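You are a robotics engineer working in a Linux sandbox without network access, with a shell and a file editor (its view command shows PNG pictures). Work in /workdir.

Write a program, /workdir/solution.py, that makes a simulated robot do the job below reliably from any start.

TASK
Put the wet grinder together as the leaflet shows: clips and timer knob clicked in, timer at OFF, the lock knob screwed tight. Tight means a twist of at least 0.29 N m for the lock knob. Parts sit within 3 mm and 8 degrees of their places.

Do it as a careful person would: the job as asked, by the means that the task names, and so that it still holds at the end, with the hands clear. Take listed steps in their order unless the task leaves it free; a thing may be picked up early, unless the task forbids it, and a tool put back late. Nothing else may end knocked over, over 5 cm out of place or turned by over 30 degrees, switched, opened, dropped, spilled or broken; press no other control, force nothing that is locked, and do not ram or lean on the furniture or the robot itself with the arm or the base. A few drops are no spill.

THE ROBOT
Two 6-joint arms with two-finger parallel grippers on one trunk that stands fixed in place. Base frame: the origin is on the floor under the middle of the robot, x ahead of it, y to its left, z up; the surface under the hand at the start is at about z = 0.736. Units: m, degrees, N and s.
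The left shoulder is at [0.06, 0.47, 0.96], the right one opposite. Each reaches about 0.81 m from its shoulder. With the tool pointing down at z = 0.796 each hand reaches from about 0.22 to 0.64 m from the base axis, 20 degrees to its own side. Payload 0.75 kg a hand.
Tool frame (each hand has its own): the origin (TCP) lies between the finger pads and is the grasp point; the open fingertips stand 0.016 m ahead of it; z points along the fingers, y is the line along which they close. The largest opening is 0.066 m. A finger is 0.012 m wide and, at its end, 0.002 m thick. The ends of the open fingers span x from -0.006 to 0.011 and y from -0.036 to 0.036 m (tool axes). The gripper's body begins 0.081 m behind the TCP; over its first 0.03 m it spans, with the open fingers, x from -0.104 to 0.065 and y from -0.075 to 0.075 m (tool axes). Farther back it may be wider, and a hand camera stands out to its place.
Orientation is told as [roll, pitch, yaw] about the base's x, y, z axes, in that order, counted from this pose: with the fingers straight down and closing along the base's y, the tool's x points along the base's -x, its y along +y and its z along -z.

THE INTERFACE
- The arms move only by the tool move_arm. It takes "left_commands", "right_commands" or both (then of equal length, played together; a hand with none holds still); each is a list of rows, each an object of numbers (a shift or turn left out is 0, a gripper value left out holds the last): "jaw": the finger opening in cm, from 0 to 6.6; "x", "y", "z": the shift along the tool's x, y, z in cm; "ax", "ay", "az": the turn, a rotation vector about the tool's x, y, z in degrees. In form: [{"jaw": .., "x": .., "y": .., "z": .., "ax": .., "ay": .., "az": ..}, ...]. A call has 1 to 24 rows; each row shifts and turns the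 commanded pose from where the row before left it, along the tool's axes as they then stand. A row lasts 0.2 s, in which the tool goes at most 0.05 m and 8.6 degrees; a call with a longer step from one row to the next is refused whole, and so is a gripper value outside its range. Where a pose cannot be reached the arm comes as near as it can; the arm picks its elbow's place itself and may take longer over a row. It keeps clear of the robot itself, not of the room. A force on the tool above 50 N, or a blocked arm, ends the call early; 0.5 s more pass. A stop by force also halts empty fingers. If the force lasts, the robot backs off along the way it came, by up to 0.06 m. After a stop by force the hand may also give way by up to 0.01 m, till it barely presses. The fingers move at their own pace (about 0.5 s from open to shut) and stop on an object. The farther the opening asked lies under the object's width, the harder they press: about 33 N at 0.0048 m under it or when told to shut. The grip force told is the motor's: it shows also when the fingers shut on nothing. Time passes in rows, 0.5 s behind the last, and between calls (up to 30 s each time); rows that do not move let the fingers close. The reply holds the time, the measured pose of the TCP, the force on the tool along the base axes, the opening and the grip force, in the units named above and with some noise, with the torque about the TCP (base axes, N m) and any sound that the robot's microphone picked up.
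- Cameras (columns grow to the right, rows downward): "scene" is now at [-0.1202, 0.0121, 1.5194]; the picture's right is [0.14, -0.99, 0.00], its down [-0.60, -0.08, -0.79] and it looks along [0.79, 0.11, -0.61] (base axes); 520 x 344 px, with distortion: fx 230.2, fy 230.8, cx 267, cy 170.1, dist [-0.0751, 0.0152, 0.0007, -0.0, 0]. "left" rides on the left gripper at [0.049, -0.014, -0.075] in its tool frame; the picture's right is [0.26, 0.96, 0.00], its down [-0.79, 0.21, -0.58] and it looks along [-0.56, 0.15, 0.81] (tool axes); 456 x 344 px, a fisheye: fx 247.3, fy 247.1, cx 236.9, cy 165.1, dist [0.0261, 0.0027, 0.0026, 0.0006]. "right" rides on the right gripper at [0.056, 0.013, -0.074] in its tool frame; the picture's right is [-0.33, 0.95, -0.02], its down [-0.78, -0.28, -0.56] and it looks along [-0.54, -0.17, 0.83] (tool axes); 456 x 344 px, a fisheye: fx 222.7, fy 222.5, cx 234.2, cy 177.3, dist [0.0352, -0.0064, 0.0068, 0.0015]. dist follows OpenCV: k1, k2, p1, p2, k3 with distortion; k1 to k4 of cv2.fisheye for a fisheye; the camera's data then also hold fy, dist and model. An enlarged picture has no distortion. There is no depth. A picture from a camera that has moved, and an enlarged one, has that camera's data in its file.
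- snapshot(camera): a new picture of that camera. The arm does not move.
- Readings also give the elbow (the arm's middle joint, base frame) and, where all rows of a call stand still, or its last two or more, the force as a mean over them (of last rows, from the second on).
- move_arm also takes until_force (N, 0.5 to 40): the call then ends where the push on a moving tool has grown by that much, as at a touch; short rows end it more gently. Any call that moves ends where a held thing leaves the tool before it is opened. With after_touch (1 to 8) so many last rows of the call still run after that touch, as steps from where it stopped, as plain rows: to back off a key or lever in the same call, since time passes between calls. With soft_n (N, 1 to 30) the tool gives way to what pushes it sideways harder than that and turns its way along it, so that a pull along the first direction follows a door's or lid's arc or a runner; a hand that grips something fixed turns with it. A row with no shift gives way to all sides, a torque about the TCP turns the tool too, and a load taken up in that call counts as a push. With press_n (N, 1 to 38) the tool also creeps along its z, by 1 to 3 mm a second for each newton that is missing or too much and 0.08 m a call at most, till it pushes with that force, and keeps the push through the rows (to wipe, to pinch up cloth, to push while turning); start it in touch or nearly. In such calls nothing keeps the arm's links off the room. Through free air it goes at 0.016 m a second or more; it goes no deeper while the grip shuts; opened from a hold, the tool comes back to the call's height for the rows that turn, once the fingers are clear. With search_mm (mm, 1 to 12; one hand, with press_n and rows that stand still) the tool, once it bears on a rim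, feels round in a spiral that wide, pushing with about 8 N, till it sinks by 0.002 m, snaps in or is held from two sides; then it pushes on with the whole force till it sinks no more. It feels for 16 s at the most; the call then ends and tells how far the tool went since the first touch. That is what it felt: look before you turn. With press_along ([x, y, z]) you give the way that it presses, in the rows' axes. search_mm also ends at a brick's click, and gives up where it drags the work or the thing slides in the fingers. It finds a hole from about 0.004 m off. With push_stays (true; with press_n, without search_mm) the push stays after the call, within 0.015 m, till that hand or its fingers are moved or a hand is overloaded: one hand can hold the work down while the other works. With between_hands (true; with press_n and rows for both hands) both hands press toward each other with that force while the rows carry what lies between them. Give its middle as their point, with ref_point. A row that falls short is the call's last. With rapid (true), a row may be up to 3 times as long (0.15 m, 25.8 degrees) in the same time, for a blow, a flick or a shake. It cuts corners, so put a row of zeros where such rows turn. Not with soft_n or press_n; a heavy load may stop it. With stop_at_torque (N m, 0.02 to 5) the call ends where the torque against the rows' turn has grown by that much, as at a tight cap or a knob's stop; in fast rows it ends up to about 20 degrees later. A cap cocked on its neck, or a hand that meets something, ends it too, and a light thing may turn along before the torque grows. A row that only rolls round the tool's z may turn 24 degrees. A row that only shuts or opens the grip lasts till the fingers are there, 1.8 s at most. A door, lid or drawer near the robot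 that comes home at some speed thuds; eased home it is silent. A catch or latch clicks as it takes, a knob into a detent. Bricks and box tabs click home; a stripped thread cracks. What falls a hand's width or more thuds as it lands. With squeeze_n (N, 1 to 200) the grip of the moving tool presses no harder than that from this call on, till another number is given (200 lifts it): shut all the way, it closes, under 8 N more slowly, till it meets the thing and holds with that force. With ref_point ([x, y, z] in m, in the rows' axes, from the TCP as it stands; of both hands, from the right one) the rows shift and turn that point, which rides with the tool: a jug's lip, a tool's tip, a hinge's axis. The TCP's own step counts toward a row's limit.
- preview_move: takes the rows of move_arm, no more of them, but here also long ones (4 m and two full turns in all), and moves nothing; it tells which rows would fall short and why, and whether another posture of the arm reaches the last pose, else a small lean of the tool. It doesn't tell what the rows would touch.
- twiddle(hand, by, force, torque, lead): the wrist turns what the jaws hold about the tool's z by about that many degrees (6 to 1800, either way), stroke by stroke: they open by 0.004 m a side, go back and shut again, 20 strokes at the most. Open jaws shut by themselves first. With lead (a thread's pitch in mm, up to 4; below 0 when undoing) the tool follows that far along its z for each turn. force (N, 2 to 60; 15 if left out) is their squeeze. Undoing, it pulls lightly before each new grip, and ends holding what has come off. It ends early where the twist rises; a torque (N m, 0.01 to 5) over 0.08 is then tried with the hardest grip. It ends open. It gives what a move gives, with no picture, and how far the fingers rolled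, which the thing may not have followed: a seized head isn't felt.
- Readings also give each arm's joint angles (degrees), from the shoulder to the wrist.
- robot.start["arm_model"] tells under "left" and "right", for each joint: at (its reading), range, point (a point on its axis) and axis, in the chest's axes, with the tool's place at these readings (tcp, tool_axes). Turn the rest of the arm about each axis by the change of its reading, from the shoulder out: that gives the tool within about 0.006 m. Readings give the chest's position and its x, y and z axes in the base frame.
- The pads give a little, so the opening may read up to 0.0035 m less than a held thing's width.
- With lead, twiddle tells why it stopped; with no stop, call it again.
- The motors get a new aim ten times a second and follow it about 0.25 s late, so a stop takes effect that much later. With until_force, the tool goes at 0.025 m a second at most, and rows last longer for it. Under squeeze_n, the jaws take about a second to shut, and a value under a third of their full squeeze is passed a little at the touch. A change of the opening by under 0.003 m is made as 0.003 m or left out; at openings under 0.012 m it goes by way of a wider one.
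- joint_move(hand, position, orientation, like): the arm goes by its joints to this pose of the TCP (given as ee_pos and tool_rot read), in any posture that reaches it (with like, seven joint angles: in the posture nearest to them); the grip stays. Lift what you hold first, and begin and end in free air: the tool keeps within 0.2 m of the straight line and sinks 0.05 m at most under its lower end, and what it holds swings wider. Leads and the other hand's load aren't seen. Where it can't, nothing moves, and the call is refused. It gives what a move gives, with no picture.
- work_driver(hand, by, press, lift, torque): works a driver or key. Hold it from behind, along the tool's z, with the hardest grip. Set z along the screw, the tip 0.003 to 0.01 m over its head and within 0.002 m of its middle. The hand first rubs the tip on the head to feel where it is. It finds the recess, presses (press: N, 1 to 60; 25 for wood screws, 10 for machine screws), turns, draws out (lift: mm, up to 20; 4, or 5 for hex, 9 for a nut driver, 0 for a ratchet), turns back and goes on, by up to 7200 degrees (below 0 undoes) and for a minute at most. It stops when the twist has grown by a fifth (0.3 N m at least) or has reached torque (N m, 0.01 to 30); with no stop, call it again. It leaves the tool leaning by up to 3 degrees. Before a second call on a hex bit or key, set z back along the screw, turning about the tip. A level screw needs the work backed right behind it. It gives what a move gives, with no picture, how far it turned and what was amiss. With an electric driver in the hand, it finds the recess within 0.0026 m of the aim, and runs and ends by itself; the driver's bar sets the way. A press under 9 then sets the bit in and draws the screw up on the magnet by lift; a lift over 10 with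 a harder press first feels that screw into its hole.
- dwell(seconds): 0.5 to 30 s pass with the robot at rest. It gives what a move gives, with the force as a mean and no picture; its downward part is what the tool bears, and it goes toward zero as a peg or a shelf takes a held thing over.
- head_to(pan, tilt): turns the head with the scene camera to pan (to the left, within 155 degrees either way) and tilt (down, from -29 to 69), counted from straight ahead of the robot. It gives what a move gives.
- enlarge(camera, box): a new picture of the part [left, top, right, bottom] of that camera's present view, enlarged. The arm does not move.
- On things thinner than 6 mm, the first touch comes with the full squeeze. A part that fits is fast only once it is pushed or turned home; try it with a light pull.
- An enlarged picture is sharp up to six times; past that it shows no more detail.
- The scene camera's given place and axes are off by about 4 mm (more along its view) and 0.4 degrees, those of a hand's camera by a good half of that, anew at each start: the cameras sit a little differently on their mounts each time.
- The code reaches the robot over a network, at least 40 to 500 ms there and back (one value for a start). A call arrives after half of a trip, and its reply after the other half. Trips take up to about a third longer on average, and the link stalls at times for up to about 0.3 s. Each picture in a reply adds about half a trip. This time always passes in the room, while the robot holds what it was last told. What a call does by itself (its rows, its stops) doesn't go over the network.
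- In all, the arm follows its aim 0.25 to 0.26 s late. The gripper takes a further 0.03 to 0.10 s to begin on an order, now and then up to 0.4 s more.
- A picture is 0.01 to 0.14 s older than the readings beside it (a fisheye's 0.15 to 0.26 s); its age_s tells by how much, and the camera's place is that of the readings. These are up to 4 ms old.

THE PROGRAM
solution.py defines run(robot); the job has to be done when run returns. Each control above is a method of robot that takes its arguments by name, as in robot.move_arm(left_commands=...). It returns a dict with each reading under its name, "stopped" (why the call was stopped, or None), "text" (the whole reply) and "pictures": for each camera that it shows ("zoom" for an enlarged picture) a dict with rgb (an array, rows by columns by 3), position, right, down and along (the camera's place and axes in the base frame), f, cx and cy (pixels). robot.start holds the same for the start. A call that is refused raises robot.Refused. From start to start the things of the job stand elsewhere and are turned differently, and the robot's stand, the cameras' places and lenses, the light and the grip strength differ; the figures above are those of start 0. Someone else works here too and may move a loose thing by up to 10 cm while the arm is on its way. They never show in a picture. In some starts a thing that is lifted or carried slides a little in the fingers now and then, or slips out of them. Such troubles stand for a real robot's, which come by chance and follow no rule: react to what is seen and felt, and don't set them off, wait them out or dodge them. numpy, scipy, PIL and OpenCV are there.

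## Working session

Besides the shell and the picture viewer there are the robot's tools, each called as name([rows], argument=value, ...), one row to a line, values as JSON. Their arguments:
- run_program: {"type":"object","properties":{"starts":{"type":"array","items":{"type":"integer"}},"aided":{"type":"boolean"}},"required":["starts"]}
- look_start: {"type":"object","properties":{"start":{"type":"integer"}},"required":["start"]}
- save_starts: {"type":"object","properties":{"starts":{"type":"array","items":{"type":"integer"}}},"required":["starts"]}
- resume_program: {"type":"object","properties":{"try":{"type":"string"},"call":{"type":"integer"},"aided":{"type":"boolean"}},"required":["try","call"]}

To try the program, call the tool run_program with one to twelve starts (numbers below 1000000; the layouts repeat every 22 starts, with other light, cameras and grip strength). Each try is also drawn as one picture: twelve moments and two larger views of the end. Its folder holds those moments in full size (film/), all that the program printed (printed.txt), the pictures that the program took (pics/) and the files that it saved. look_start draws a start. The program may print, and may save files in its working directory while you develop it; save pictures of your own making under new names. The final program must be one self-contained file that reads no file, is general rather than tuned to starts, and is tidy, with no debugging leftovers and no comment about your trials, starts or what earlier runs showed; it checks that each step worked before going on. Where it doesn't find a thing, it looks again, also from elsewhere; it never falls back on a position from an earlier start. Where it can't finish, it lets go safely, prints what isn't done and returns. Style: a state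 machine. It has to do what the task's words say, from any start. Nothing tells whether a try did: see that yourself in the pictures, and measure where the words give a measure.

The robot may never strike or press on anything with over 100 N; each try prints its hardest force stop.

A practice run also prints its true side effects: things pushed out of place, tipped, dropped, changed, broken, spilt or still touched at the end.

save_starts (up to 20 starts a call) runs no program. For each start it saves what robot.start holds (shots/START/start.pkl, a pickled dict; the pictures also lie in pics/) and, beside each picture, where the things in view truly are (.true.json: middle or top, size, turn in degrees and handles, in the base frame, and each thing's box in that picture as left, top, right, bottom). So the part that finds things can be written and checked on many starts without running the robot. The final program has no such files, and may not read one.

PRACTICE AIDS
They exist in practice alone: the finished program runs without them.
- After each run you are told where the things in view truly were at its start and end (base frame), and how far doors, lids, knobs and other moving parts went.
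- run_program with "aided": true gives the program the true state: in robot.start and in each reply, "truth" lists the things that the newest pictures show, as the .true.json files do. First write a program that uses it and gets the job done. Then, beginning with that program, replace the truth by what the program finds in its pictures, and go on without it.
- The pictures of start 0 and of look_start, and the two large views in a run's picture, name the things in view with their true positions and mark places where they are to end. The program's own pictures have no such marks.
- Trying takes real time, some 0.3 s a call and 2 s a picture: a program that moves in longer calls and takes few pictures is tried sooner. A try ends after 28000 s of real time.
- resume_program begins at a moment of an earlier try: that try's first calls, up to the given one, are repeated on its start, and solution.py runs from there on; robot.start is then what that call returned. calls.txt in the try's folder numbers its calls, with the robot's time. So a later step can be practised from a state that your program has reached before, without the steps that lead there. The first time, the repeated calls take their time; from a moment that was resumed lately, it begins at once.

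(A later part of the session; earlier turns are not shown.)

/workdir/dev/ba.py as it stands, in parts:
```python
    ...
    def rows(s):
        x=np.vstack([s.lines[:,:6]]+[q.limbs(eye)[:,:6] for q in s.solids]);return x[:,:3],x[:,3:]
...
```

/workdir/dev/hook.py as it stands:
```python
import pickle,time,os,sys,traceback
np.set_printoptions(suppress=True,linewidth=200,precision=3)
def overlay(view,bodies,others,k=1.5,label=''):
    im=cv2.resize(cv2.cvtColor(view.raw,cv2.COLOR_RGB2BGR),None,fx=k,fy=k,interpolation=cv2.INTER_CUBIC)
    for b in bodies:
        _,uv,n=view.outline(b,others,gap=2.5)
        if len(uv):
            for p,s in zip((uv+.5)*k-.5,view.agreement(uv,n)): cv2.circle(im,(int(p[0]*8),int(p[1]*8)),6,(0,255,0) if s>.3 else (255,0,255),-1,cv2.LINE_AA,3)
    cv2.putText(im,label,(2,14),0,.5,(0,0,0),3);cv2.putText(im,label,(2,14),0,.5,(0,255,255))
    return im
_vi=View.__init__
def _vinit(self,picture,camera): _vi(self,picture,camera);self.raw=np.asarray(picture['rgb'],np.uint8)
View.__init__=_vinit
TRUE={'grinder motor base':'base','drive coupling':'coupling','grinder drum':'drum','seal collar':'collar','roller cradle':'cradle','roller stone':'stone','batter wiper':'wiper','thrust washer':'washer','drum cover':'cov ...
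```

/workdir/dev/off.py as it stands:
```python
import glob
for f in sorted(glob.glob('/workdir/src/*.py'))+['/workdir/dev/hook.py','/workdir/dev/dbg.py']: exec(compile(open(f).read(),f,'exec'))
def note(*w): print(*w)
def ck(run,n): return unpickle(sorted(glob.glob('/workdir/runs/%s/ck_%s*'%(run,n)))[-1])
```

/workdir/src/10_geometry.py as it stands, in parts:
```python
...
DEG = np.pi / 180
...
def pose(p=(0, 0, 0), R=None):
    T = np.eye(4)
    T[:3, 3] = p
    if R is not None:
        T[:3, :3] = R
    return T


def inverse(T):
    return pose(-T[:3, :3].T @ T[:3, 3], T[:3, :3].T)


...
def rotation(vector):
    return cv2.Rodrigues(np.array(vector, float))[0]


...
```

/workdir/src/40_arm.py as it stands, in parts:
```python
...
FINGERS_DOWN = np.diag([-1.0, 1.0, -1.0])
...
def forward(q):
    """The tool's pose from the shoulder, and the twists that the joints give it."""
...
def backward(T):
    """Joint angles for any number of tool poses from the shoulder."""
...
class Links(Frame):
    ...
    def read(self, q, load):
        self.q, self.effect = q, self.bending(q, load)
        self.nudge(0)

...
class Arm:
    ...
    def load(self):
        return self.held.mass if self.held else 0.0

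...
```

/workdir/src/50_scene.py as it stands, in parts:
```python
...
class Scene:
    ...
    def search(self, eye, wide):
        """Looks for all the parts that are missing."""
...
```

```bash
cd /workdir && cat tools/rows.py; cat > /tmp/fr.py <<'E'
import pickle,glob,numpy as np
for d in sorted(glob.glob('/workdir/runs/040*')):
    L=pickle.load(open(d+'/calls.pkl','rb'))
    for s in('left','right'):
        F=[(np.linalg.norm(r[s+'_contact_force']),n,round(r[s+'_joint angles'][3]),bool(r['stopped'])) for n,k,kw,r in L if s+'_commands' in kw]
        F.sort(reverse=True)
        print(d[-7:],s[0],len(F),' '.join('%d(c%d,q%d%s)'%(f,n,q,'!'*st) for f,n,q,st in F[:9]))
E
python /tmp/fr.py
```

```text
# aim joint angles per row of a call: rows.py RUN CALL
import sys
exec(open('/workdir/dev/off.py').read())
L=pickle.load(open('/workdir/runs/%s/calls.pkl'%sys.argv[1],'rb'));aim={};prev=None
for n,k,kw,r in L:
    if k=='joint_move': aim[kw['hand']]=pose(kw['position'],Rotation.from_euler('xyz',kw['orientation'],degrees=True).as_matrix()@FINGERS_DOWN)
    if k=='move_arm':
        s='left' if 'left_commands' in kw else 'right';sg=1 if s=='left' else -1;root=pose((.06,sg*.47,.96));show=str(n) in sys.argv[2:]
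        Q=lambda r:np.array(r[s+'_joint angles'])[[0,1,3,4,5,6]]*[-sg,1,1,-sg,1,-sg]
        if show: print(n,'from',Q(prev),prev[s+'_ee_pos'],prev[s+'_contact_force'])
        m=re.search(r'row (\d+)',r['stopped'] or '')
        for i,w in enumerate(kw[s+'_commands']):
            if s not in aim: break
            aim[s]=aim[s]@pose([w.get(c,0)/100 for c in 'xyz'],rotation(np.radians([w.get('a'+c,0) for c in 'xyz'])))
            if show and (not m or i<=int(m[1])): print('  ',i+1,np.degrees(backward(inverse(root)@aim[s])).round(1),aim[s][:3,3].round(3))
        if show: print(' to',Q(r),r[s+'_ee_pos'],r[s+'_contact_force'],(r['stopped'] or '')[11:60])
    if 'left_ee_pos' in r: prev=r
_start0 l 49 34(c53,q70) 31(c56,q83) 29(c60,q100) 29(c57,q86) 26(c98,q111) 25(c22,q57) 25(c63,q103) 24(c12,q56) 24(c45,q52)
_start0 r 20 23(c79,q61) 19(c80,q60) 17(c73,q95) 16(c27,q85) 15(c76,q95) 15(c75,q95) 15(c71,q93) 14(c34,q120) 13(c84,q73)
_start1 l 154 42(c168,q61) 42(c218,q62) 42(c246,q62) 41(c105,q62) 41(c190,q62) 41(c264,q60) 40(c199,q62) 40(c289,q62) 40(c162,q62)
_start1 r 42 33(c60,q63) 32(c311,q50) 32(c66,q63) 31(c69,q63) 31(c310,q50) 31(c75,q62) 30(c313,q52) 30(c72,q62) 29(c63,q63)
start10 l 26 28(c20,q43) 26(c81,q78) 24(c84,q56) 24(c78,q107) 21(c80,q99) 21(c14,q63) 19(c82,q59) 16(c16,q110) 12(c87,q54)
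start10 r 90 37(c155,q32) 30(c116,q52) 29(c37,q71) 29(c118,q54) 29(c119,q54) 27(c161,q31!) 26(c40,q87) 25(c103,q54) 24(c139,q73)
start11 l 65 35(c85,q54) 34(c89,q54) 33(c83,q67) 32(c262,q48) 31(c315,q50) 31(c234,q49) 30(c231,q43) 30(c317,q52) 28(c236,q42)
start11 r 254 40(c245,q37) 39(c162,q29) 39(c360,q27) 39(c290,q33) 39(c160,q29) 38(c112,q41) 38(c216,q40) 38(c114,q42) 38(c293,q41)
_start2 l 17 30(c39,q76) 27(c42,q85) 22(c32,q61) 17(c18,q86) 17(c46,q93) 13(c14,q136) 12(c48,q116) 11(c12,q100) 11(c20,q115)
_start2 r 39 35(c79,q46) 32(c81,q37) 32(c76,q36) 31(c74,q40) 28(c80,q57) 26(c77,q36) 22(c85,q125) 19(c28,q78) 17(c52,q99)
_start3 l 265 47(c49,q81) 35(c189,q83) 35(c155,q82) 35(c146,q82) 34(c87,q82) 34(c130,q83) 34(c93,q81) 33(c295,q52) 33(c296,q52)
_start3 r 234 36(c509,q35) 34(c564,q41) 33(c662,q28) 33(c356,q41) 33(c344,q35) 33(c562,q39) 32(c516,q33) 32(c534,q35) 32(c401,q44)
_start4 l 72 34(c104,q59) 29(c362,q49) 28(c364,q51) 27(c96,q82) 27(c54,q77) 26(c452,q63) 25(c92,q129) 25(c94,q122) 24(c95,q102)
_start4 r 245 40(c202,q37) 39(c177,q31) 38(c435,q31) 38(c230,q34) 38(c407,q28) 37(c337,q38) 37(c116,q40) 37(c322,q41) 36(c397,q24)
_start5 l 59 19(c112,q78) 19(c35,q74) 18(c57,q79) 18(c79,q78) 18(c90,q78) 17(c68,q78) 17(c101,q79) 15(c46,q79) 15(c21,q93)
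_start5 r 5 23(c31,q68) 14(c25,q97) 14(c27,q133) 12(c33,q115) 12(c29,q133)
_start6 l 36 33(c90,q61) 25(c41,q81) 24(c44,q89) 24(c82,q127) 23(c84,q87) 23(c80,q134) 22(c83,q107) 20(c34,q62) 19(c85,q67)
_start6 r 66 43(c148,q28) 39(c153,q29) 35(c167,q30!) 31(c124,q53) 31(c155,q31!) 31(c123,q52) 30(c164,q29!) 30(c150,q31!) 30(c158,q28!)
_start7 l 39 43(c111,q36) 41(c118,q36!) 41(c112,q36!) 39(c121,q37!) 35(c124,q38!) 34(c61,q67) 27(c67,q82) 26(c105,q81) 25(c64,q76)
_start7 r 21 23(c50,q64) 22(c84,q81) 19(c81,q90) 16(c75,q90) 15(c85,q82) 14(c41,q99) 13(c77,q89) 13(c46,q132) 13(c86,q82)
_start8 l 48 44(c99,q57) 32(c90,q80) 30(c37,q91) 30(c189,q57) 29(c186,q52) 28(c89,q98) 28(c85,q145) 27(c43,q92) 25(c87,q137)
_start8 r 88 37(c146,q34) 37(c143,q33) 36(c145,q34) 35(c214,q26) 34(c171,q44) 34(c175,q46) 34(c122,q36) 33(c231,q29!) 32(c148,q44)
_start9 l 28 33(c182,q52) 33(c173,q81) 28(c172,q104) 27(c169,q130) 26(c171,q124) 25(c175,q42) 25(c174,q58) 19(c23,q86) 15(c13,q100)
_start9 r 101 36(c47,q81) 34(c50,q92) 31(c96,q93) 31(c56,q92) 31(c62,q92) 30(c65,q92) 30(c59,q92) 29(c125,q93) 29(c80,q93)
```

```bash
cd /workdir && cat > /tmp/st.py <<'E'
import pickle,glob,numpy as np
for d in sorted(glob.glob('/workdir/runs/040*')):
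    L=pickle.load(open(d+'/calls.pkl','rb'))
    for n,k,kw,r in L:
        if r.get('stopped'):
            s=kw.get('hand') or ('left' if 'left_commands' in kw else 'right')
            print(d[-7:],n,k[:4],s[0],len(kw.get(s+'_commands',[])),[round(x) for x in r[s+'_joint angles']][1:4:2],r[s+'_contact_force'],r['stopped'][:150])
E
python /tmp/st.py
```

```text
_start0 100 move l 24 [23, 109] [2.1, -0.4, -4.6] stopped in row 10 (left hand): the arm was blocked; the commanded pose is now the measured one
_start0 103 move l 24 [23, 108] [1.1, -1.5, -5.5] stopped in row 10 (left hand): the arm was blocked; the commanded pose is now the measured one
_start0 106 move l 24 [24, 106] [2.9, -1.3, -5.0] stopped in row 9 (left hand): the arm was blocked; the commanded pose is now the measured one
_start0 109 move l 24 [24, 104] [2.5, -0.8, -4.2] stopped in row 9 (left hand): the arm was blocked; the commanded pose is now the measured one
_start0 129 move l 10 [26, 111] [3.7, -0.7, -4.5] stopped in row 10 (left hand): the arm was blocked; the commanded pose is now the measured one
_start0 132 move l 16 [26, 110] [0.3, -0.2, -4.5] stopped in row 9 (left hand): the force on the tool passed its limit at 50 N (the readings are from after the stop); the commanded pose is now the mea
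_start0 135 move l 16 [26, 109] [-1.5, 0.7, -5.8] stopped in row 8 (left hand): the force on the tool passed its limit at 50 N (the readings are from after the stop); the commanded pose is now the mea
_start0 138 move l 17 [26, 108] [-7.8, 3.1, -6.2] stopped in row 9 (left hand): the force on the tool passed its limit at 50 N (the readings are from after the stop); the commanded pose is now the mea
_start1 56 move r 18 [49, 63] [-14.6, -9.4, -4.2] stopped in row 6 (right hand): the force on the tool passed its limit at 50 N (the readings are from after the stop); the commanded pose is now the me
start10 158 move r 6 [47, 39] [-0.1, -0.5, -4.0] stopped in row 4 (right hand): the force on the tool passed its limit at 50 N (the readings are from after the stop); the commanded pose is now the me
start10 161 move r 10 [48, 31] [-14.5, -19.7, -12.0] stopped in row 7 (right hand): the force on the tool passed its limit at 50 N (the readings are from after the stop); the commanded pose is now the me
start10 164 move r 8 [48, 30] [-8.0, -10.3, -10.7] stopped in row 5 (right hand): the force on the tool passed its limit at 50 N (the readings are from after the stop); the commanded pose is now the me
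start10 167 move r 8 [48, 29] [-6.6, -8.8, -8.0] stopped in row 5 (right hand): the force on the tool passed its limit at 50 N (the readings are from after the stop); the commanded pose is now the me
start10 170 move r 24 [48, 30] [8.1, 11.7, 0.0] stopped in row 5 (right hand): the force on the tool passed its limit at 50 N (the readings are from after the stop); the commanded pose is now the me
start10 173 move r 24 [48, 30] [-7.9, -10.7, -7.3] stopped in row 4 (right hand): the force on the tool passed its limit at 50 N (the readings are from after the stop); the commanded pose is now the me
start10 176 move r 24 [48, 30] [-3.4, -9.7, -8.6] stopped in row 4 (right hand): the force on the tool passed its limit at 50 N (the readings are from after the stop); the commanded pose is now the me
start10 179 move r 24 [48, 30] [-12.3, -16.1, -12.1] stopped in row 5 (right hand): the force on the tool passed its limit at 50 N (the readings are from after the stop); the commanded pose is now the me
start11 469 move r 24 [28, 78] [-0.3, -0.6, 1.1] stopped in row 5 (right hand): the held thing left the tool; the commanded pose is now the measured one
_start2 56 move r 23 [34, 100] [-4.4, -1.4, -0.1] stopped in row 1 (right hand): the held thing left the tool; the commanded pose is now the measured one
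_start3 52 move l 12 [39, 81] [-3.5, -0.1, 0.6] stopped in row 12 (left hand): the arm was blocked; the commanded pose is now the measured one
_start3 349 move r 8 [47, 47] [-9.1, -11.2, -1.7] stopped in row 8 (right hand): the force on the tool passed its limit at 56 N (the readings are from after the stop); the commanded pose is now the me
_start3 353 move r 5 [52, 33] [-20.0, -21.7, -5.0] stopped in row 5 (right hand): the force on the tool passed its limit at 50 N (the readings are from after the stop); the commanded pose is now the me
_start6 140 move r 5 [49, 36] [-17.8, -18.7, -12.5] stopped in row 4 (right hand): the force on the tool passed its limit at 50 N (the readings are from after the stop); the commanded pose is now the me
_start6 145 move r 5 [50, 32] [-4.8, -7.1, -7.7] stopped in row 2 (right hand): the force on the tool passed its limit at 50 N (the readings are from after the stop); the commanded pose is now the me
_start6 150 move r 5 [50, 31] [-18.5, -21.4, -12.2] stopped in row 3 (right hand): the force on the tool passed its limit at 50 N (the readings are from after the stop); the commanded pose is now the me
_start6 155 move r 5 [50, 31] [-19.1, -21.3, -13.7] stopped in row 2 (right hand): the force on the tool passed its limit at 50 N (the readings are from after the stop); the commanded pose is now the me
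_start6 158 move r 24 [50, 28] [-17.4, -20.7, -14.0] stopped in row 6 (right hand): the force on the tool passed its limit at 50 N (the readings are from after the stop); the commanded pose is now the me
_start6 161 move r 23 [50, 28] [2.8, 1.7, 0.7] stopped in row 3 (right hand): the force on the tool passed its limit at 50 N (the readings are from after the stop); the commanded pose is now the me
_start6 164 move r 22 [50, 29] [-18.6, -21.3, -12.4] stopped in row 3 (right hand): the force on the tool passed its limit at 50 N (the readings are from after the stop); the commanded pose is now the me
_start6 167 move r 22 [49, 30] [-22.2, -24.3, -13.7] stopped in row 4 (right hand): the force on the tool passed its limit at 50 N (the readings are from after the stop); the commanded pose is now the me
_start7 112 move l 24 [37, 36] [-17.9, 26.7, -25.5] stopped in row 23 (left hand): the force on the tool passed its limit at 50 N (the readings are from after the stop); the commanded pose is now the me
_start7 115 move l 24 [37, 36] [-9.8, 12.5, -14.4] stopped in row 9 (left hand): the force on the tool passed its limit at 50 N (the readings are from after the stop); the commanded pose is now the mea
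_start7 118 move l 24 [38, 36] [-19.3, 27.9, -24.5] stopped in row 7 (left hand): the force on the tool passed its limit at 50 N (the readings are from after the stop); the commanded pose is now the mea
_start7 121 move l 24 [38, 37] [-19.4, 25.8, -23.5] stopped in row 4 (left hand): the force on the tool passed its limit at 50 N (the readings are from after the stop); the commanded pose is now the mea
_start7 124 move l 24 [39, 38] [-17.6, 22.8, -20.1] stopped in row 6 (left hand): the force on the tool passed its limit at 50 N (the readings are from after the stop); the commanded pose is now the mea
_start7 127 move l 24 [39, 38] [-3.6, 6.6, -8.7] stopped in row 6 (left hand): the force on the tool passed its limit at 50 N (the readings are from after the stop); the commanded pose is now the mea
_start7 130 move l 24 [39, 38] [-6.4, 7.7, -9.6] stopped in row 7 (left hand): the force on the tool passed its limit at 50 N (the readings are from after the stop); the commanded pose is now the mea
_start8 216 move r 5 [51, 35] [-9.7, -14.3, -9.6] stopped in row 5 (right hand): the force on the tool passed its limit at 50 N (the readings are from after the stop); the commanded pose is now the me
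_start8 219 move r 6 [51, 29] [5.3, 7.1, 0.6] stopped in row 6 (right hand): the force on the tool passed its limit at 50 N (the readings are from after the stop); the commanded pose is now the me
_start8 222 move r 4 [51, 28] [4.7, 6.0, 0.0] stopped in row 4 (right hand): the force on the tool passed its limit at 50 N (the readings are from after the stop); the commanded pose is now the me
_start8 225 move r 23 [51, 27] [-17.7, -24.0, -13.1] stopped in row 5 (right hand): the force on the tool passed its limit at 50 N (the readings are from after the stop); the commanded pose is now the me
_start8 228 move r 22 [51, 29] [-17.7, -24.1, -12.6] stopped in row 4 (right hand): the force on the tool passed its limit at 50 N (the readings are from after the stop); the commanded pose is now the me
_start8 231 move r 23 [51, 29] [-19.3, -24.9, -12.5] stopped in row 5 (right hand): the force on the tool passed its limit at 50 N (the readings are from after the stop); the commanded pose is now the me
_start8 234 move r 22 [51, 29] [-18.6, -23.6, -13.0] stopped in row 5 (right hand): the force on the tool passed its limit at 50 N (the readings are from after the stop); the commanded pose is now the me
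_start9 184 move l 24 [42, 57] [3.9, -5.6, -5.2] stopped in row 14 (left hand): the arm was blocked; the commanded pose is now the measured one
_start9 187 move l 24 [41, 46] [0.7, -3.1, 1.9] stopped in row 14 (left hand): the held thing left the tool; the commanded pose is now the measured one
```

```bash
cd /workdir && cat > tools/rowdata.py <<'E'
# per-row aim joints for all calls of runs -> /tmp/rows.pkl
import sys
exec(open('/workdir/dev/off.py').read())
OUT=[]
for d in sorted(glob.glob('/workdir/runs/%s*'%sys.argv[1])):
  L=pickle.load(open(d+'/calls.pkl','rb'));aim={};prev=None
  for n,k,kw,r in L:
    if k=='joint_move': aim[kw['hand']]=pose(kw['position'],Rotation.from_euler('xyz',kw['orientation'],degrees=True).as_matrix()@FINGERS_DOWN)
    if k=='move_arm':
        s='left' if 'left_commands' in kw else 'right';sg=1 if s=='left' else -1;root=pose((.06,sg*.47,.96))
        Q=lambda r:np.array(r[s+'_joint angles'])[[0,1,3,4,5,6]]*[-sg,1,1,-sg,1,-sg]
        m=re.search(r'row (\d+)',r['stopped'] or '')
        if s in aim:
            A=[np.degrees(backward(inverse(root)@aim[s]))]
            for i,w in enumerate(kw[s+'_commands']):
                aim[s]=aim[s]@pose([w.get(c,0)/100 for c in 'xyz'],rotation(np.radians([w.get('a'+c,0) for c in 'xyz'])))
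                if not m or i<int(m[1]): A.append(np.degrees(backward(inverse(root)@aim[s])))
            OUT.append(dict(run=d.split('/')[-1],n=n,s=s,A=np.array(A),q0=Q(prev),q=Q(r),F=np.array(r[s+'_contact_force']),M=np.array(r[s+'_moment']),w=r[s+'_gripper_width'],g=r[s+'_grip_force'],stop=r['stopped'],dt=r['time_s']-prev['time_s'],text=r['text']))
            if m: aim.pop(s)
    if 'left_ee_pos' in r: prev=r
pickle.dump(OUT,open('/tmp/rows.pkl','wb'))
E
python tools/rowdata.py 040; cat > /tmp/a.py <<'E'
import pickle,numpy as np
np.set_printoptions(suppress=True,linewidth=200,precision=1)
D=pickle.load(open('/tmp/rows.pkl','rb'))
for c in D:
    if c['run'][9:] in('6','8','10') and c['s']=='right':
        A=c['A'];d=np.diff(A,axis=0)
        opp=(d[:,1]*d[:,2]<0)&(A[1:,2]<50)&(np.abs(d[:,1])>.1)
        if opp.any() or c['stop']:
            print(c['run'][4:],c['n'],'w%.0f'%(c['w']*1e3),'STOP' if c['stop'] else '%.0f'%np.linalg.norm(c['F']),c['q0'][1:3],' '.join('(%.1f,%.1f)'%(a[1],a[2]) for a in A[1:][-7:]),'->',c['q'][1:3])
E
python /tmp/a.py
```

```text
start10 30 w26 19 [16.8 84.3] (27.2,62.7) (31.7,56.3) (36.0,49.9) (40.3,43.7) (43.7,38.9) (40.9,43.6) (40.9,43.6) -> [42.  44.5]
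start10 111 w40 6 [33.5 63.8] (37.9,43.0) (37.4,51.8) (38.7,55.3) (40.7,57.8) (42.3,61.2) (43.3,62.5) (43.3,62.5) -> [44.2 61.6]
start10 116 w24 30 [43.7 62.4] (35.1,31.9) (34.6,32.9) (34.0,33.8) (32.0,39.9) (29.9,49.7) (29.4,53.6) (29.4,53.6) -> [33.2 52.5]
start10 155 w56 38 [ 29.1 100.3] (28.6,50.5) (30.4,47.4) (32.2,44.3) (33.9,41.3) (35.7,38.2) (37.4,35.3) (39.2,32.3) -> [40.8 31.9]
start10 156 w56 3 [40.8 31.9] (40.9,29.3) (42.9,26.9) (46.1,25.5) (47.1,28.3) (47.3,29.9) (47.3,29.9) -> [47.4 31.9]
start10 158 w56 STOP [47.4 31.9] (42.8,34.1) (41.4,38.5) (40.1,43.2) (39.1,47.1) -> [47.3 38.7]
start10 161 w56 STOP [47.3 38.7] (46.9,35.0) (48.1,29.6) (46.1,28.4) (45.0,25.7) (42.5,27.2) (39.8,32.2) (36.9,39.3) -> [48.5 31.3]
start10 164 w56 STOP [48.5 30.6] (48.2,27.5) (44.8,25.1) (42.0,27.6) (38.4,33.0) (36.7,39.9) -> [48.5 29.9]
start10 167 w56 STOP [48.5 30.8] (44.7,27.3) (44.0,25.6) (41.6,27.1) (38.3,33.7) (36.7,40.2) -> [48.3 28.9]
start10 170 w56 STOP [48.3 29. ] (43.9,27.3) (42.6,26.1) (39.6,27.9) (37.7,30.2) (36.1,33.0) -> [48.3 30. ]
start10 173 w56 STOP [48.3 29.3] (44.5,27.1) (43.5,25.3) (40.8,28.2) (39.0,31.2) -> [48.3 30. ]
start10 176 w56 STOP [48.3 28.8] (44.6,27.1) (43.6,25.3) (40.9,28.1) (39.1,31.1) -> [48.2 30.1]
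start10 179 w56 STOP [48.2 29.4] (44.5,27.1) (43.4,25.3) (40.7,28.3) (38.8,31.5) (36.9,34.8) -> [47.9 29.6]
start6 102 w22 21 [ 18.6 119.9] (19.9,72.7) (25.5,63.8) (30.9,55.1) (36.1,46.6) (40.3,40.0) (37.0,44.7) (37.0,44.7) -> [38.6 44.8]
start6 106 w22 29 [38.6 48. ] (39.4,44.8) (40.7,42.1) -> [40.6 43.4]
start6 107 w22 19 [40.6 43.4] (40.6,42.2) (40.8,41.9) -> [40.9 43.1]
start6 108 w22 29 [40.9 43.1] (37.9,45.6) (37.9,46.6) (37.9,47.6) (37.9,48.5) (37.9,49.4) (37.9,50.1) (37.9,50.4) -> [39.9 50. ]
start6 114 w38 7 [40.8 52.3] (37.4,47.3) (38.5,51.4) (40.3,54.3) (41.8,59.2) (43.6,62.0) (44.8,63.1) (44.8,63.1) -> [44.4 64.4]
start6 121 w23 30 [45.6 62.2] (36.9,35.0) (36.1,36.5) (35.2,38.0) (34.4,39.5) (32.8,48.1) (32.5,51.7) (32.5,51.7) -> [36.  50.6]
start6 138 w54 4 [39.  80.7] (41.5,35.0) (43.1,32.1) (44.7,29.2) (46.4,26.5) (48.0,27.9) (48.9,28.0) (48.9,28.0) -> [49.4 29.3]
start6 140 w54 STOP [49.4 29.3] (44.7,31.2) (43.8,35.0) (43.1,38.8) (42.9,41.4) -> [49.3 36.2]
start6 143 w54 27 [49.3 35.3] (48.9,33.1) (49.5,29.5) (46.0,27.4) (44.9,29.3) (44.9,29.3) -> [49.8 30. ]
start6 145 w54 STOP [49.8 30. ] (45.0,31.6) (44.1,35.1) -> [49.8 32.2]
start6 150 w54 STOP [49.8 28.2] (44.8,30.2) (43.8,34.3) (43.1,38.3) -> [49.8 31. ]
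start6 155 w54 STOP [49.7 29.1] (44.6,31.0) (43.6,34.9) -> [49.7 30.8]
start6 158 w54 STOP [49.7 31.2] (49.2,27.3) (46.4,27.3) (44.6,25.6) (41.6,28.9) (39.9,32.1) (38.3,35.2) -> [49.5 28.3]
start6 161 w54 STOP [49.5 28.5] (44.1,27.3) (42.5,26.6) (40.8,30.3) -> [49.5 27.6]
start6 164 w54 STOP [49.6 27.4] (44.2,26.5) (42.6,29.0) (40.7,32.3) -> [49.6 29. ]
start6 167 w54 STOP [49.6 29.2] (44.9,26.7) (43.7,28.4) (41.8,32.0) (39.9,35.6) -> [49.4 30. ]
start8 26 w66 32 [ -1.7 127.4] (18.0,87.6) (23.4,76.5) (29.4,64.3) (35.4,52.0) (40.3,42.2) (42.7,37.3) (42.7,37.3) -> [43.6 37. ]
start8 28 w66 12 [43.6 37. ] (-6.8,88.0) (-12.5,94.2) (-18.4,100.5) (-24.4,107.0) (-29.4,112.2) (-31.9,114.9) (-31.9,114.9) -> [-30.8 114.9]
start8 122 w21 34 [ 24.5 110.8] (36.1,43.5) (39.3,38.3) (42.5,33.1) (45.7,28.0) (46.7,29.9) (42.6,35.2) (42.6,35.2) -> [45.5 35.8]
start8 127 w21 6 [45.5 35.8] (9.5,100.0) (12.4,104.1) (16.1,107.2) (20.6,109.3) (24.7,110.3) (27.0,110.5) (27.0,110.5) -> [ 26.8 110.5]
start8 143 w21 38 [ 23.1 114. ] (34.8,45.6) (38.5,39.6) (42.2,33.7) (45.8,27.9) (46.9,29.6) (42.8,34.9) (42.8,34.9) -> [46.7 33.3]
start8 145 w21 37 [46.7 33.3] (43.2,34.0) (42.9,34.6) -> [46.4 33.9]
start8 146 w21 38 [46.4 33.9] (43.0,34.4) (42.9,34.8) -> [46.2 34.2]
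start8 147 w21 18 [46.2 34.2] (44.7,34.7) (44.6,34.8) -> [46.1 35. ]
start8 148 w21 33 [46.1 35. ] (42.7,37.3) (42.4,38.8) (42.2,40.1) (42.1,41.4) (41.9,42.6) (41.9,43.5) (41.9,44.0) -> [43.6 44.3]
start8 154 w39 7 [45.6 43.9] (46.2,32.7) (45.2,42.3) (46.7,45.9) (49.0,48.0) (50.6,51.0) (51.7,52.0) (51.7,52.0) -> [52.5 51.2]
start8 171 w24 35 [53.2 48.2] (41.5,27.5) (41.3,27.7) (41.1,27.9) (40.7,28.8) (37.7,39.7) (36.9,44.3) (36.9,44.3) -> [40.  44.1]
start8 173 w24 24 [40.  44.1] (38.4,45.1) (36.5,45.9) -> [39.9 44.8]
start8 174 w24 6 [39.9 44.8] (38.3,45.6) (36.5,46.0) -> [39.9 44.8]
start8 175 w24 34 [39.9 44.8] (38.3,45.7) (36.5,46.2) -> [39.5 46.5]
start8 213 w55 33 [39.3 80.2] (39.8,34.9) (41.1,32.5) (42.4,30.2) (43.7,27.9) (46.4,25.8) (47.9,27.1) (48.8,27.2) -> [50.9 26.4]
start8 216 w55 STOP [51.1 26.1] (46.5,28.3) (45.5,32.1) (44.8,35.9) (44.5,38.4) (44.4,39.6) -> [51.1 35.1]
start8 219 w55 STOP [51.1 34.9] (50.3,32.3) (50.8,28.9) (47.6,26.6) (46.3,27.7) (45.6,27.9) (45.6,27.9) -> [51.1 28.6]
start8 222 w55 STOP [51.1 28.3] (46.8,27.4) (46.1,27.0) (45.7,26.9) (45.7,26.9) -> [51.1 28.5]
start8 225 w55 STOP [51.1 28.6] (46.9,26.4) (45.3,25.8) (43.5,27.3) (41.8,30.4) (40.2,33.4) -> [51.2 27.2]
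start8 228 w55 STOP [51.2 26.5] (46.2,27.3) (44.3,27.3) (42.6,30.2) (40.9,33.3) -> [51.1 28.7]
start8 231 w55 STOP [51.1 28.6] (46.8,26.5) (45.3,25.9) (43.5,27.4) (41.8,30.4) (40.2,33.5) -> [51.  28.9]
start8 234 w55 STOP [51.  28.9] (46.7,26.9) (45.3,26.2) (43.5,30.0) (41.8,33.3) (40.0,36.6) -> [51. 29.]
```

```bash
cd /workdir && cat > /tmp/b.py <<'E'
exec(open('/workdir/dev/off.py').read())
from scipy.optimize import least_squares
D=pickle.load(open('/tmp/rows.pkl','rb'))
for run,s in(('040_start4','right'),('040_start11','right'),('040_start8','right'),('040_start3','left')):
    C=[c for c in D if c['run']==run and c['s']==s and not c['stop']]
    q=np.radians([c['q'] for c in C]);e=np.array([c['q']-c['A'][-1] for c in C]);W=np.array([np.r_[c['F'],c['M']] for c in C])
    J=np.array([forward(x)[1] for x in q]);tau=np.einsum('nij,ni->nj',J,W)
    good=(q[:,2]>65*DEG)&(q[:,4]>30*DEG)&(np.abs(e).max(1)<10)
    print(run,s,len(C),good.sum())
    for j in range(6):
        X=np.c_[e[:,j],np.sin(q[:,1]+11.2*DEG),np.sin(q[:,1]+q[:,2]),np.ones(len(q))][good]
        b=np.linalg.lstsq(X,tau[good,j],rcond=None)[0]
        print(j+1,b,'rms %.2f of %.2f'%((X@b-tau[good,j]).std(),tau[good,j].std()),'max',np.percentile(np.abs(tau[good,j]),90).round(2))
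E
python /tmp/b.py
```

```text
040_start4 right 245 109
1 [ 0.171 -0.039  0.505 -0.408] rms 0.58 of 0.58 max 1.1
2 [ 2.33  -0.815 -2.094 -0.42 ] rms 1.85 of 3.22 max 4.76
3 [ 5.679  1.423 -1.683 -1.273] rms 2.12 of 3.52 max 5.24
4 [ 0.21  -0.19  -0.183  0.207] rms 0.33 of 0.34 max 0.54
5 [ 0.675  1.867 -1.134 -0.26 ] rms 1.67 of 1.82 max 3.26
6 [-0.024 -0.021  0.015 -0.007] rms 0.05 of 0.05 max 0.07
040_start11 right 252 134
1 [ 0.498 -0.128  0.446 -0.199] rms 0.59 of 0.60 max 1.01
2 [ 2.37  -0.526 -2.444 -0.336] rms 2.16 of 3.26 max 4.77
3 [ 5.322  0.525 -0.688 -1.551] rms 2.26 of 3.77 max 5.79
4 [-0.6   -0.231 -0.249  0.367] rms 0.36 of 0.39 max 0.66
5 [ 0.387  2.039 -0.721 -0.724] rms 1.75 of 1.89 max 3.39
6 [ 0.014  0.003 -0.04   0.038] rms 0.05 of 0.05 max 0.08
040_start8 right 81 49
1 [-0.086  0.083  0.8   -0.552] rms 0.48 of 0.49 max 0.85
2 [ 1.999  1.16   1.842 -3.406] rms 1.37 of 2.40 max 3.71
3 [ 5.109  4.156  4.622 -6.735] rms 1.94 of 3.36 max 4.48
4 [-0.31  -0.359 -0.166  0.209] rms 0.32 of 0.35 max 0.62
5 [ 1.006  3.586  2.56  -3.512] rms 1.38 of 1.96 max 3.04
6 [-0.028 -0.006 -0.063  0.04 ] rms 0.04 of 0.04 max 0.06
040_start3 left 264 82
1 [ 2.213 -0.328 -0.568  0.947] rms 0.74 of 2.30 max 1.14
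2 [ 2.103 -0.146  4.273 -6.112] rms 2.69 of 3.54 max 5.87
3 [ 6.397  1.783 -4.711  1.064] rms 2.33 of 4.59 max 6.56
4 [ 0.922  0.252 -0.775  0.551] rms 0.46 of 0.63 max 0.62
5 [-0.778  2.963  4.59  -5.925] rms 2.17 of 2.32 max 3.8
6 [ 0.043  0.001 -0.018  0.006] rms 0.06 of 0.07 max 0.08
```

```bash
cd /workdir && cat > /tmp/b.py <<'E'
exec(open('/workdir/dev/off.py').read())
D=pickle.load(open('/tmp/rows.pkl','rb'))
for run,s in(('040_start4','right'),('040_start11','right'),('040_start8','right'),('040_start3','right')):
    C=[c for c in D if c['run']==run and c['s']==s and not c['stop'] and c['g']<3]
    q=np.radians([c['q'] for c in C]);e=np.array([c['q']-c['A'][-1] for c in C]);F=np.array([c['F'] for c in C])
    J=np.array([forward(x)[1] for x in q])
    print(run,s,len(C))
    for name,Jv in(('tcp',J[:,:3]),('tcp3',J[:,:3]*[1,1,1,0,0,0])):
      for lam in(0,.02,.04,.06,.08,.1,.13):
        P=np.linalg.solve(Jv@Jv.transpose(0,2,1)+lam**2*np.eye(3),Jv)
        lev=-J[:,2]
        cols=[P[:,:,j]*e[:,j,None] for j in(0,1,2,4)]+[P[:,:,1]*np.sin(q[:,1]+11.2*DEG)[:,None],P[:,:,1]*np.sin(q[:,1]+q[:,2])[:,None],P[:,:,1],P[:,:,2]*np.sin(q[:,1]+q[:,2])[:,None],P[:,:,2]]
        X=np.stack(cols,-1).reshape(-1,len(cols));y=F.ravel();w=np.ones(len(y))
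        for _ in range(5):
            b=np.linalg.lstsq(X*w[:,None],y*w,rcond=None)[0];r=X@b-y;w=1/np.sqrt(1+(r/3)**2)
        print(name,lam,b.round(2),'rms %.2f mad %.2f of %.2f'%(r.std(),np.median(np.abs(r)),y.std()))
E
python /tmp/b.py
```

```text
040_start4 right 106
tcp 0 [ 1.44  2.16  6.82  3.9  -1.5  -0.32 -0.9  -1.73 -1.12] rms 6.17 mad 2.28 of 8.33
tcp 0.02 [ 1.45  2.17  6.85  3.92 -1.51 -0.33 -0.89 -1.76 -1.1 ] rms 6.17 mad 2.28 of 8.33
tcp 0.04 [ 1.48  2.2   6.93  3.97 -1.56 -0.37 -0.86 -1.84 -1.06] rms 6.18 mad 2.23 of 8.33
tcp 0.06 [ 1.52  2.25  7.05  4.05 -1.62 -0.44 -0.82 -1.98 -0.99] rms 6.18 mad 2.15 of 8.33
tcp 0.08 [ 1.58  2.31  7.23  4.16 -1.72 -0.52 -0.76 -2.18 -0.9 ] rms 6.19 mad 2.09 of 8.33
tcp 0.1 [ 1.66  2.39  7.44  4.3  -1.84 -0.61 -0.69 -2.43 -0.78] rms 6.20 mad 2.11 of 8.33
tcp 0.13 [ 1.81  2.53  7.84  4.56 -2.06 -0.74 -0.59 -2.89 -0.56] rms 6.23 mad 2.01 of 8.33
tcp3 0 [ 0.81  1.87  2.85 -0.   -1.    1.74 -2.47  2.06 -2.66] rms 6.20 mad 2.71 of 8.33
tcp3 0.02 [ 0.82  1.89  2.91 -0.   -1.01  1.68 -2.44  2.02 -2.64] rms 6.20 mad 2.75 of 8.33
tcp3 0.04 [ 0.85  1.97  3.09  0.   -1.02  1.51 -2.36  1.87 -2.56] rms 6.20 mad 2.72 of 8.33
tcp3 0.06 [ 0.9   2.08  3.38 -0.   -1.05  1.22 -2.23  1.58 -2.41] rms 6.19 mad 2.78 of 8.33
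tcp3 0.08 [ 0.96  2.23  3.77 -0.   -1.08  0.82 -2.04  1.16 -2.18] rms 6.18 mad 2.68 of 8.33
tcp3 0.1 [ 1.05  2.39  4.22 -0.   -1.14  0.36 -1.82  0.63 -1.91] rms 6.17 mad 2.71 of 8.33
tcp3 0.13 [ 1.2   2.64  4.88 -0.   -1.29 -0.3  -1.5  -0.22 -1.47] rms 6.15 mad 2.61 of 8.33
040_start11 right 101
tcp 0 [ 0.9   1.82  6.81  4.79 -0.52  2.04 -2.55 -1.01 -1.79] rms 5.94 mad 2.34 of 8.62
tcp 0.02 [ 0.9   1.84  6.86  4.82 -0.53  2.02 -2.54 -1.01 -1.8 ] rms 5.94 mad 2.35 of 8.62
tcp 0.04 [ 0.91  1.88  6.98  4.9  -0.58  1.95 -2.51 -1.01 -1.85] rms 5.92 mad 2.32 of 8.62
tcp 0.06 [ 0.93  1.94  7.18  5.02 -0.65  1.84 -2.46 -1.01 -1.91] rms 5.91 mad 2.33 of 8.62
tcp 0.08 [ 0.98  2.03  7.41  5.15 -0.76  1.7  -2.38 -1.04 -1.97] rms 5.89 mad 2.24 of 8.62
tcp 0.1 [ 1.05  2.13  7.67  5.3  -0.89  1.53 -2.28 -1.1  -2.02] rms 5.88 mad 2.22 of 8.62
tcp 0.13 [ 1.19  2.3   8.13  5.57 -1.15  1.24 -2.1  -1.23 -2.09] rms 5.87 mad 2.10 of 8.62
tcp3 0 [ 0.67  1.57  2.44 -0.   -0.68 -1.85  0.26 -2.73  0.91] rms 6.94 mad 3.08 of 8.62
tcp3 0.02 [ 0.68  1.6   2.49 -0.   -0.67 -1.88  0.26 -2.76  0.92] rms 6.92 mad 3.08 of 8.62
tcp3 0.04 [ 0.7   1.67  2.64 -0.   -0.64 -1.96  0.23 -2.83  0.93] rms 6.88 mad 3.08 of 8.62
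tcp3 0.06 [ 0.74  1.8   2.89  0.   -0.6  -2.04  0.17 -2.9   0.9 ] rms 6.81 mad 3.13 of 8.62
tcp3 0.08 [ 0.79  1.96  3.23 -0.   -0.56 -2.09  0.05 -2.89  0.79] rms 6.72 mad 3.12 of 8.62
tcp3 0.1 [ 0.85  2.14  3.64  0.   -0.54 -2.07 -0.12 -2.76  0.57] rms 6.63 mad 3.15 of 8.62
tcp3 0.13 [ 0.94  2.43  4.33  0.   -0.59 -2.   -0.38 -2.46  0.14] rms 6.47 mad 3.01 of 8.62
040_start8 right 44
tcp 0 [ 0.28  1.61  6.74  6.41 -1.19  0.03 -0.5  -2.39  0.39] rms 5.46 mad 2.55 of 7.67
tcp 0.02 [ 0.28  1.62  6.78  6.43 -1.2   0.03 -0.5  -2.39  0.38] rms 5.46 mad 2.56 of 7.67
tcp 0.04 [ 0.28  1.65  6.89  6.5  -1.24  0.03 -0.51 -2.38  0.35] rms 5.46 mad 2.56 of 7.67
tcp 0.06 [ 0.29  1.71  7.06  6.61 -1.31  0.02 -0.52 -2.39  0.31] rms 5.45 mad 2.55 of 7.67
tcp 0.08 [ 0.29  1.78  7.28  6.77 -1.41  0.01 -0.53 -2.41  0.27] rms 5.45 mad 2.61 of 7.67
tcp 0.1 [ 0.3   1.87  7.56  6.96 -1.52  0.01 -0.55 -2.48  0.25] rms 5.44 mad 2.59 of 7.67
tcp 0.13 [ 0.33  2.05  8.04  7.34 -1.72  0.03 -0.63 -2.67  0.27] rms 5.44 mad 2.47 of 7.67
tcp3 0 [ 0.06  1.33  2.85  0.   -2.34  2.24 -1.04  5.67 -3.84] rms 6.36 mad 2.77 of 7.67
tcp3 0.02 [ 0.06  1.35  2.89  0.   -2.38  2.25 -1.03  5.76 -3.91] rms 6.37 mad 2.78 of 7.67
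tcp3 0.04 [ 0.06  1.4   3.03 -0.   -2.49  2.25 -1.02  6.01 -4.13] rms 6.39 mad 2.78 of 7.67
tcp3 0.06 [ 0.06  1.48  3.24  0.   -2.66  2.24 -0.97  6.4  -4.45] rms 6.42 mad 2.77 of 7.67
tcp3 0.08 [ 0.06  1.58  3.54  0.   -2.89  2.15 -0.87  6.84 -4.84] rms 6.45 mad 2.76 of 7.67
tcp3 0.1 [ 0.07  1.71  3.92  0.   -3.15  1.97 -0.7   7.27 -5.24] rms 6.47 mad 2.75 of 7.67
tcp3 0.13 [ 0.08  1.95  4.61  0.   -3.53  1.47 -0.34  7.66 -5.68] rms 6.46 mad 2.76 of 7.67
040_start3 right 90
tcp 0 [ 1.43  1.91  4.38  2.79 -1.3  -0.53 -0.65 -6.89  4.28] rms 4.14 mad 1.92 of 6.29
tcp 0.02 [ 1.43  1.92  4.41  2.8  -1.31 -0.52 -0.66 -6.91  4.29] rms 4.14 mad 1.92 of 6.29
tcp 0.04 [ 1.44  1.96  4.5   2.86 -1.33 -0.52 -0.69 -6.99  4.34] rms 4.13 mad 1.89 of 6.29
tcp 0.06 [ 1.47  2.02  4.65  2.96 -1.37 -0.51 -0.74 -7.12  4.41] rms 4.13 mad 1.86 of 6.29
tcp 0.08 [ 1.5   2.11  4.84  3.09 -1.43 -0.51 -0.79 -7.3   4.51] rms 4.13 mad 1.84 of 6.29
tcp 0.1 [ 1.54  2.22  5.09  3.26 -1.52 -0.53 -0.84 -7.56  4.66] rms 4.12 mad 1.80 of 6.29
tcp 0.13 [ 1.62  2.42  5.55  3.57 -1.7  -0.61 -0.88 -8.07  4.96] rms 4.12 mad 1.69 of 6.29
tcp3 0 [ 0.83  1.73  2.79 -0.   -1.05 -3.19  1.25 -6.09  3.91] rms 4.31 mad 1.94 of 6.29
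tcp3 0.02 [ 0.84  1.75  2.81 -0.   -1.06 -3.18  1.23 -6.11  3.92] rms 4.31 mad 1.94 of 6.29
tcp3 0.04 [ 0.86  1.8   2.89  0.   -1.08 -3.16  1.19 -6.18  3.96] rms 4.30 mad 1.93 of 6.29
tcp3 0.06 [ 0.9   1.88  3.01 -0.   -1.12 -3.12  1.11 -6.31  4.04] rms 4.29 mad 1.92 of 6.29
tcp3 0.08 [ 0.94  1.99  3.19 -0.   -1.17 -3.07  1.01 -6.49  4.15] rms 4.28 mad 1.86 of 6.29
tcp3 0.1 [ 1.    2.13  3.41 -0.   -1.24 -3.03  0.89 -6.75  4.31] rms 4.27 mad 1.89 of 6.29
tcp3 0.13 [ 1.11  2.37  3.83  0.   -1.39 -2.96  0.71 -7.28  4.65] rms 4.26 mad 1.91 of 6.29
```

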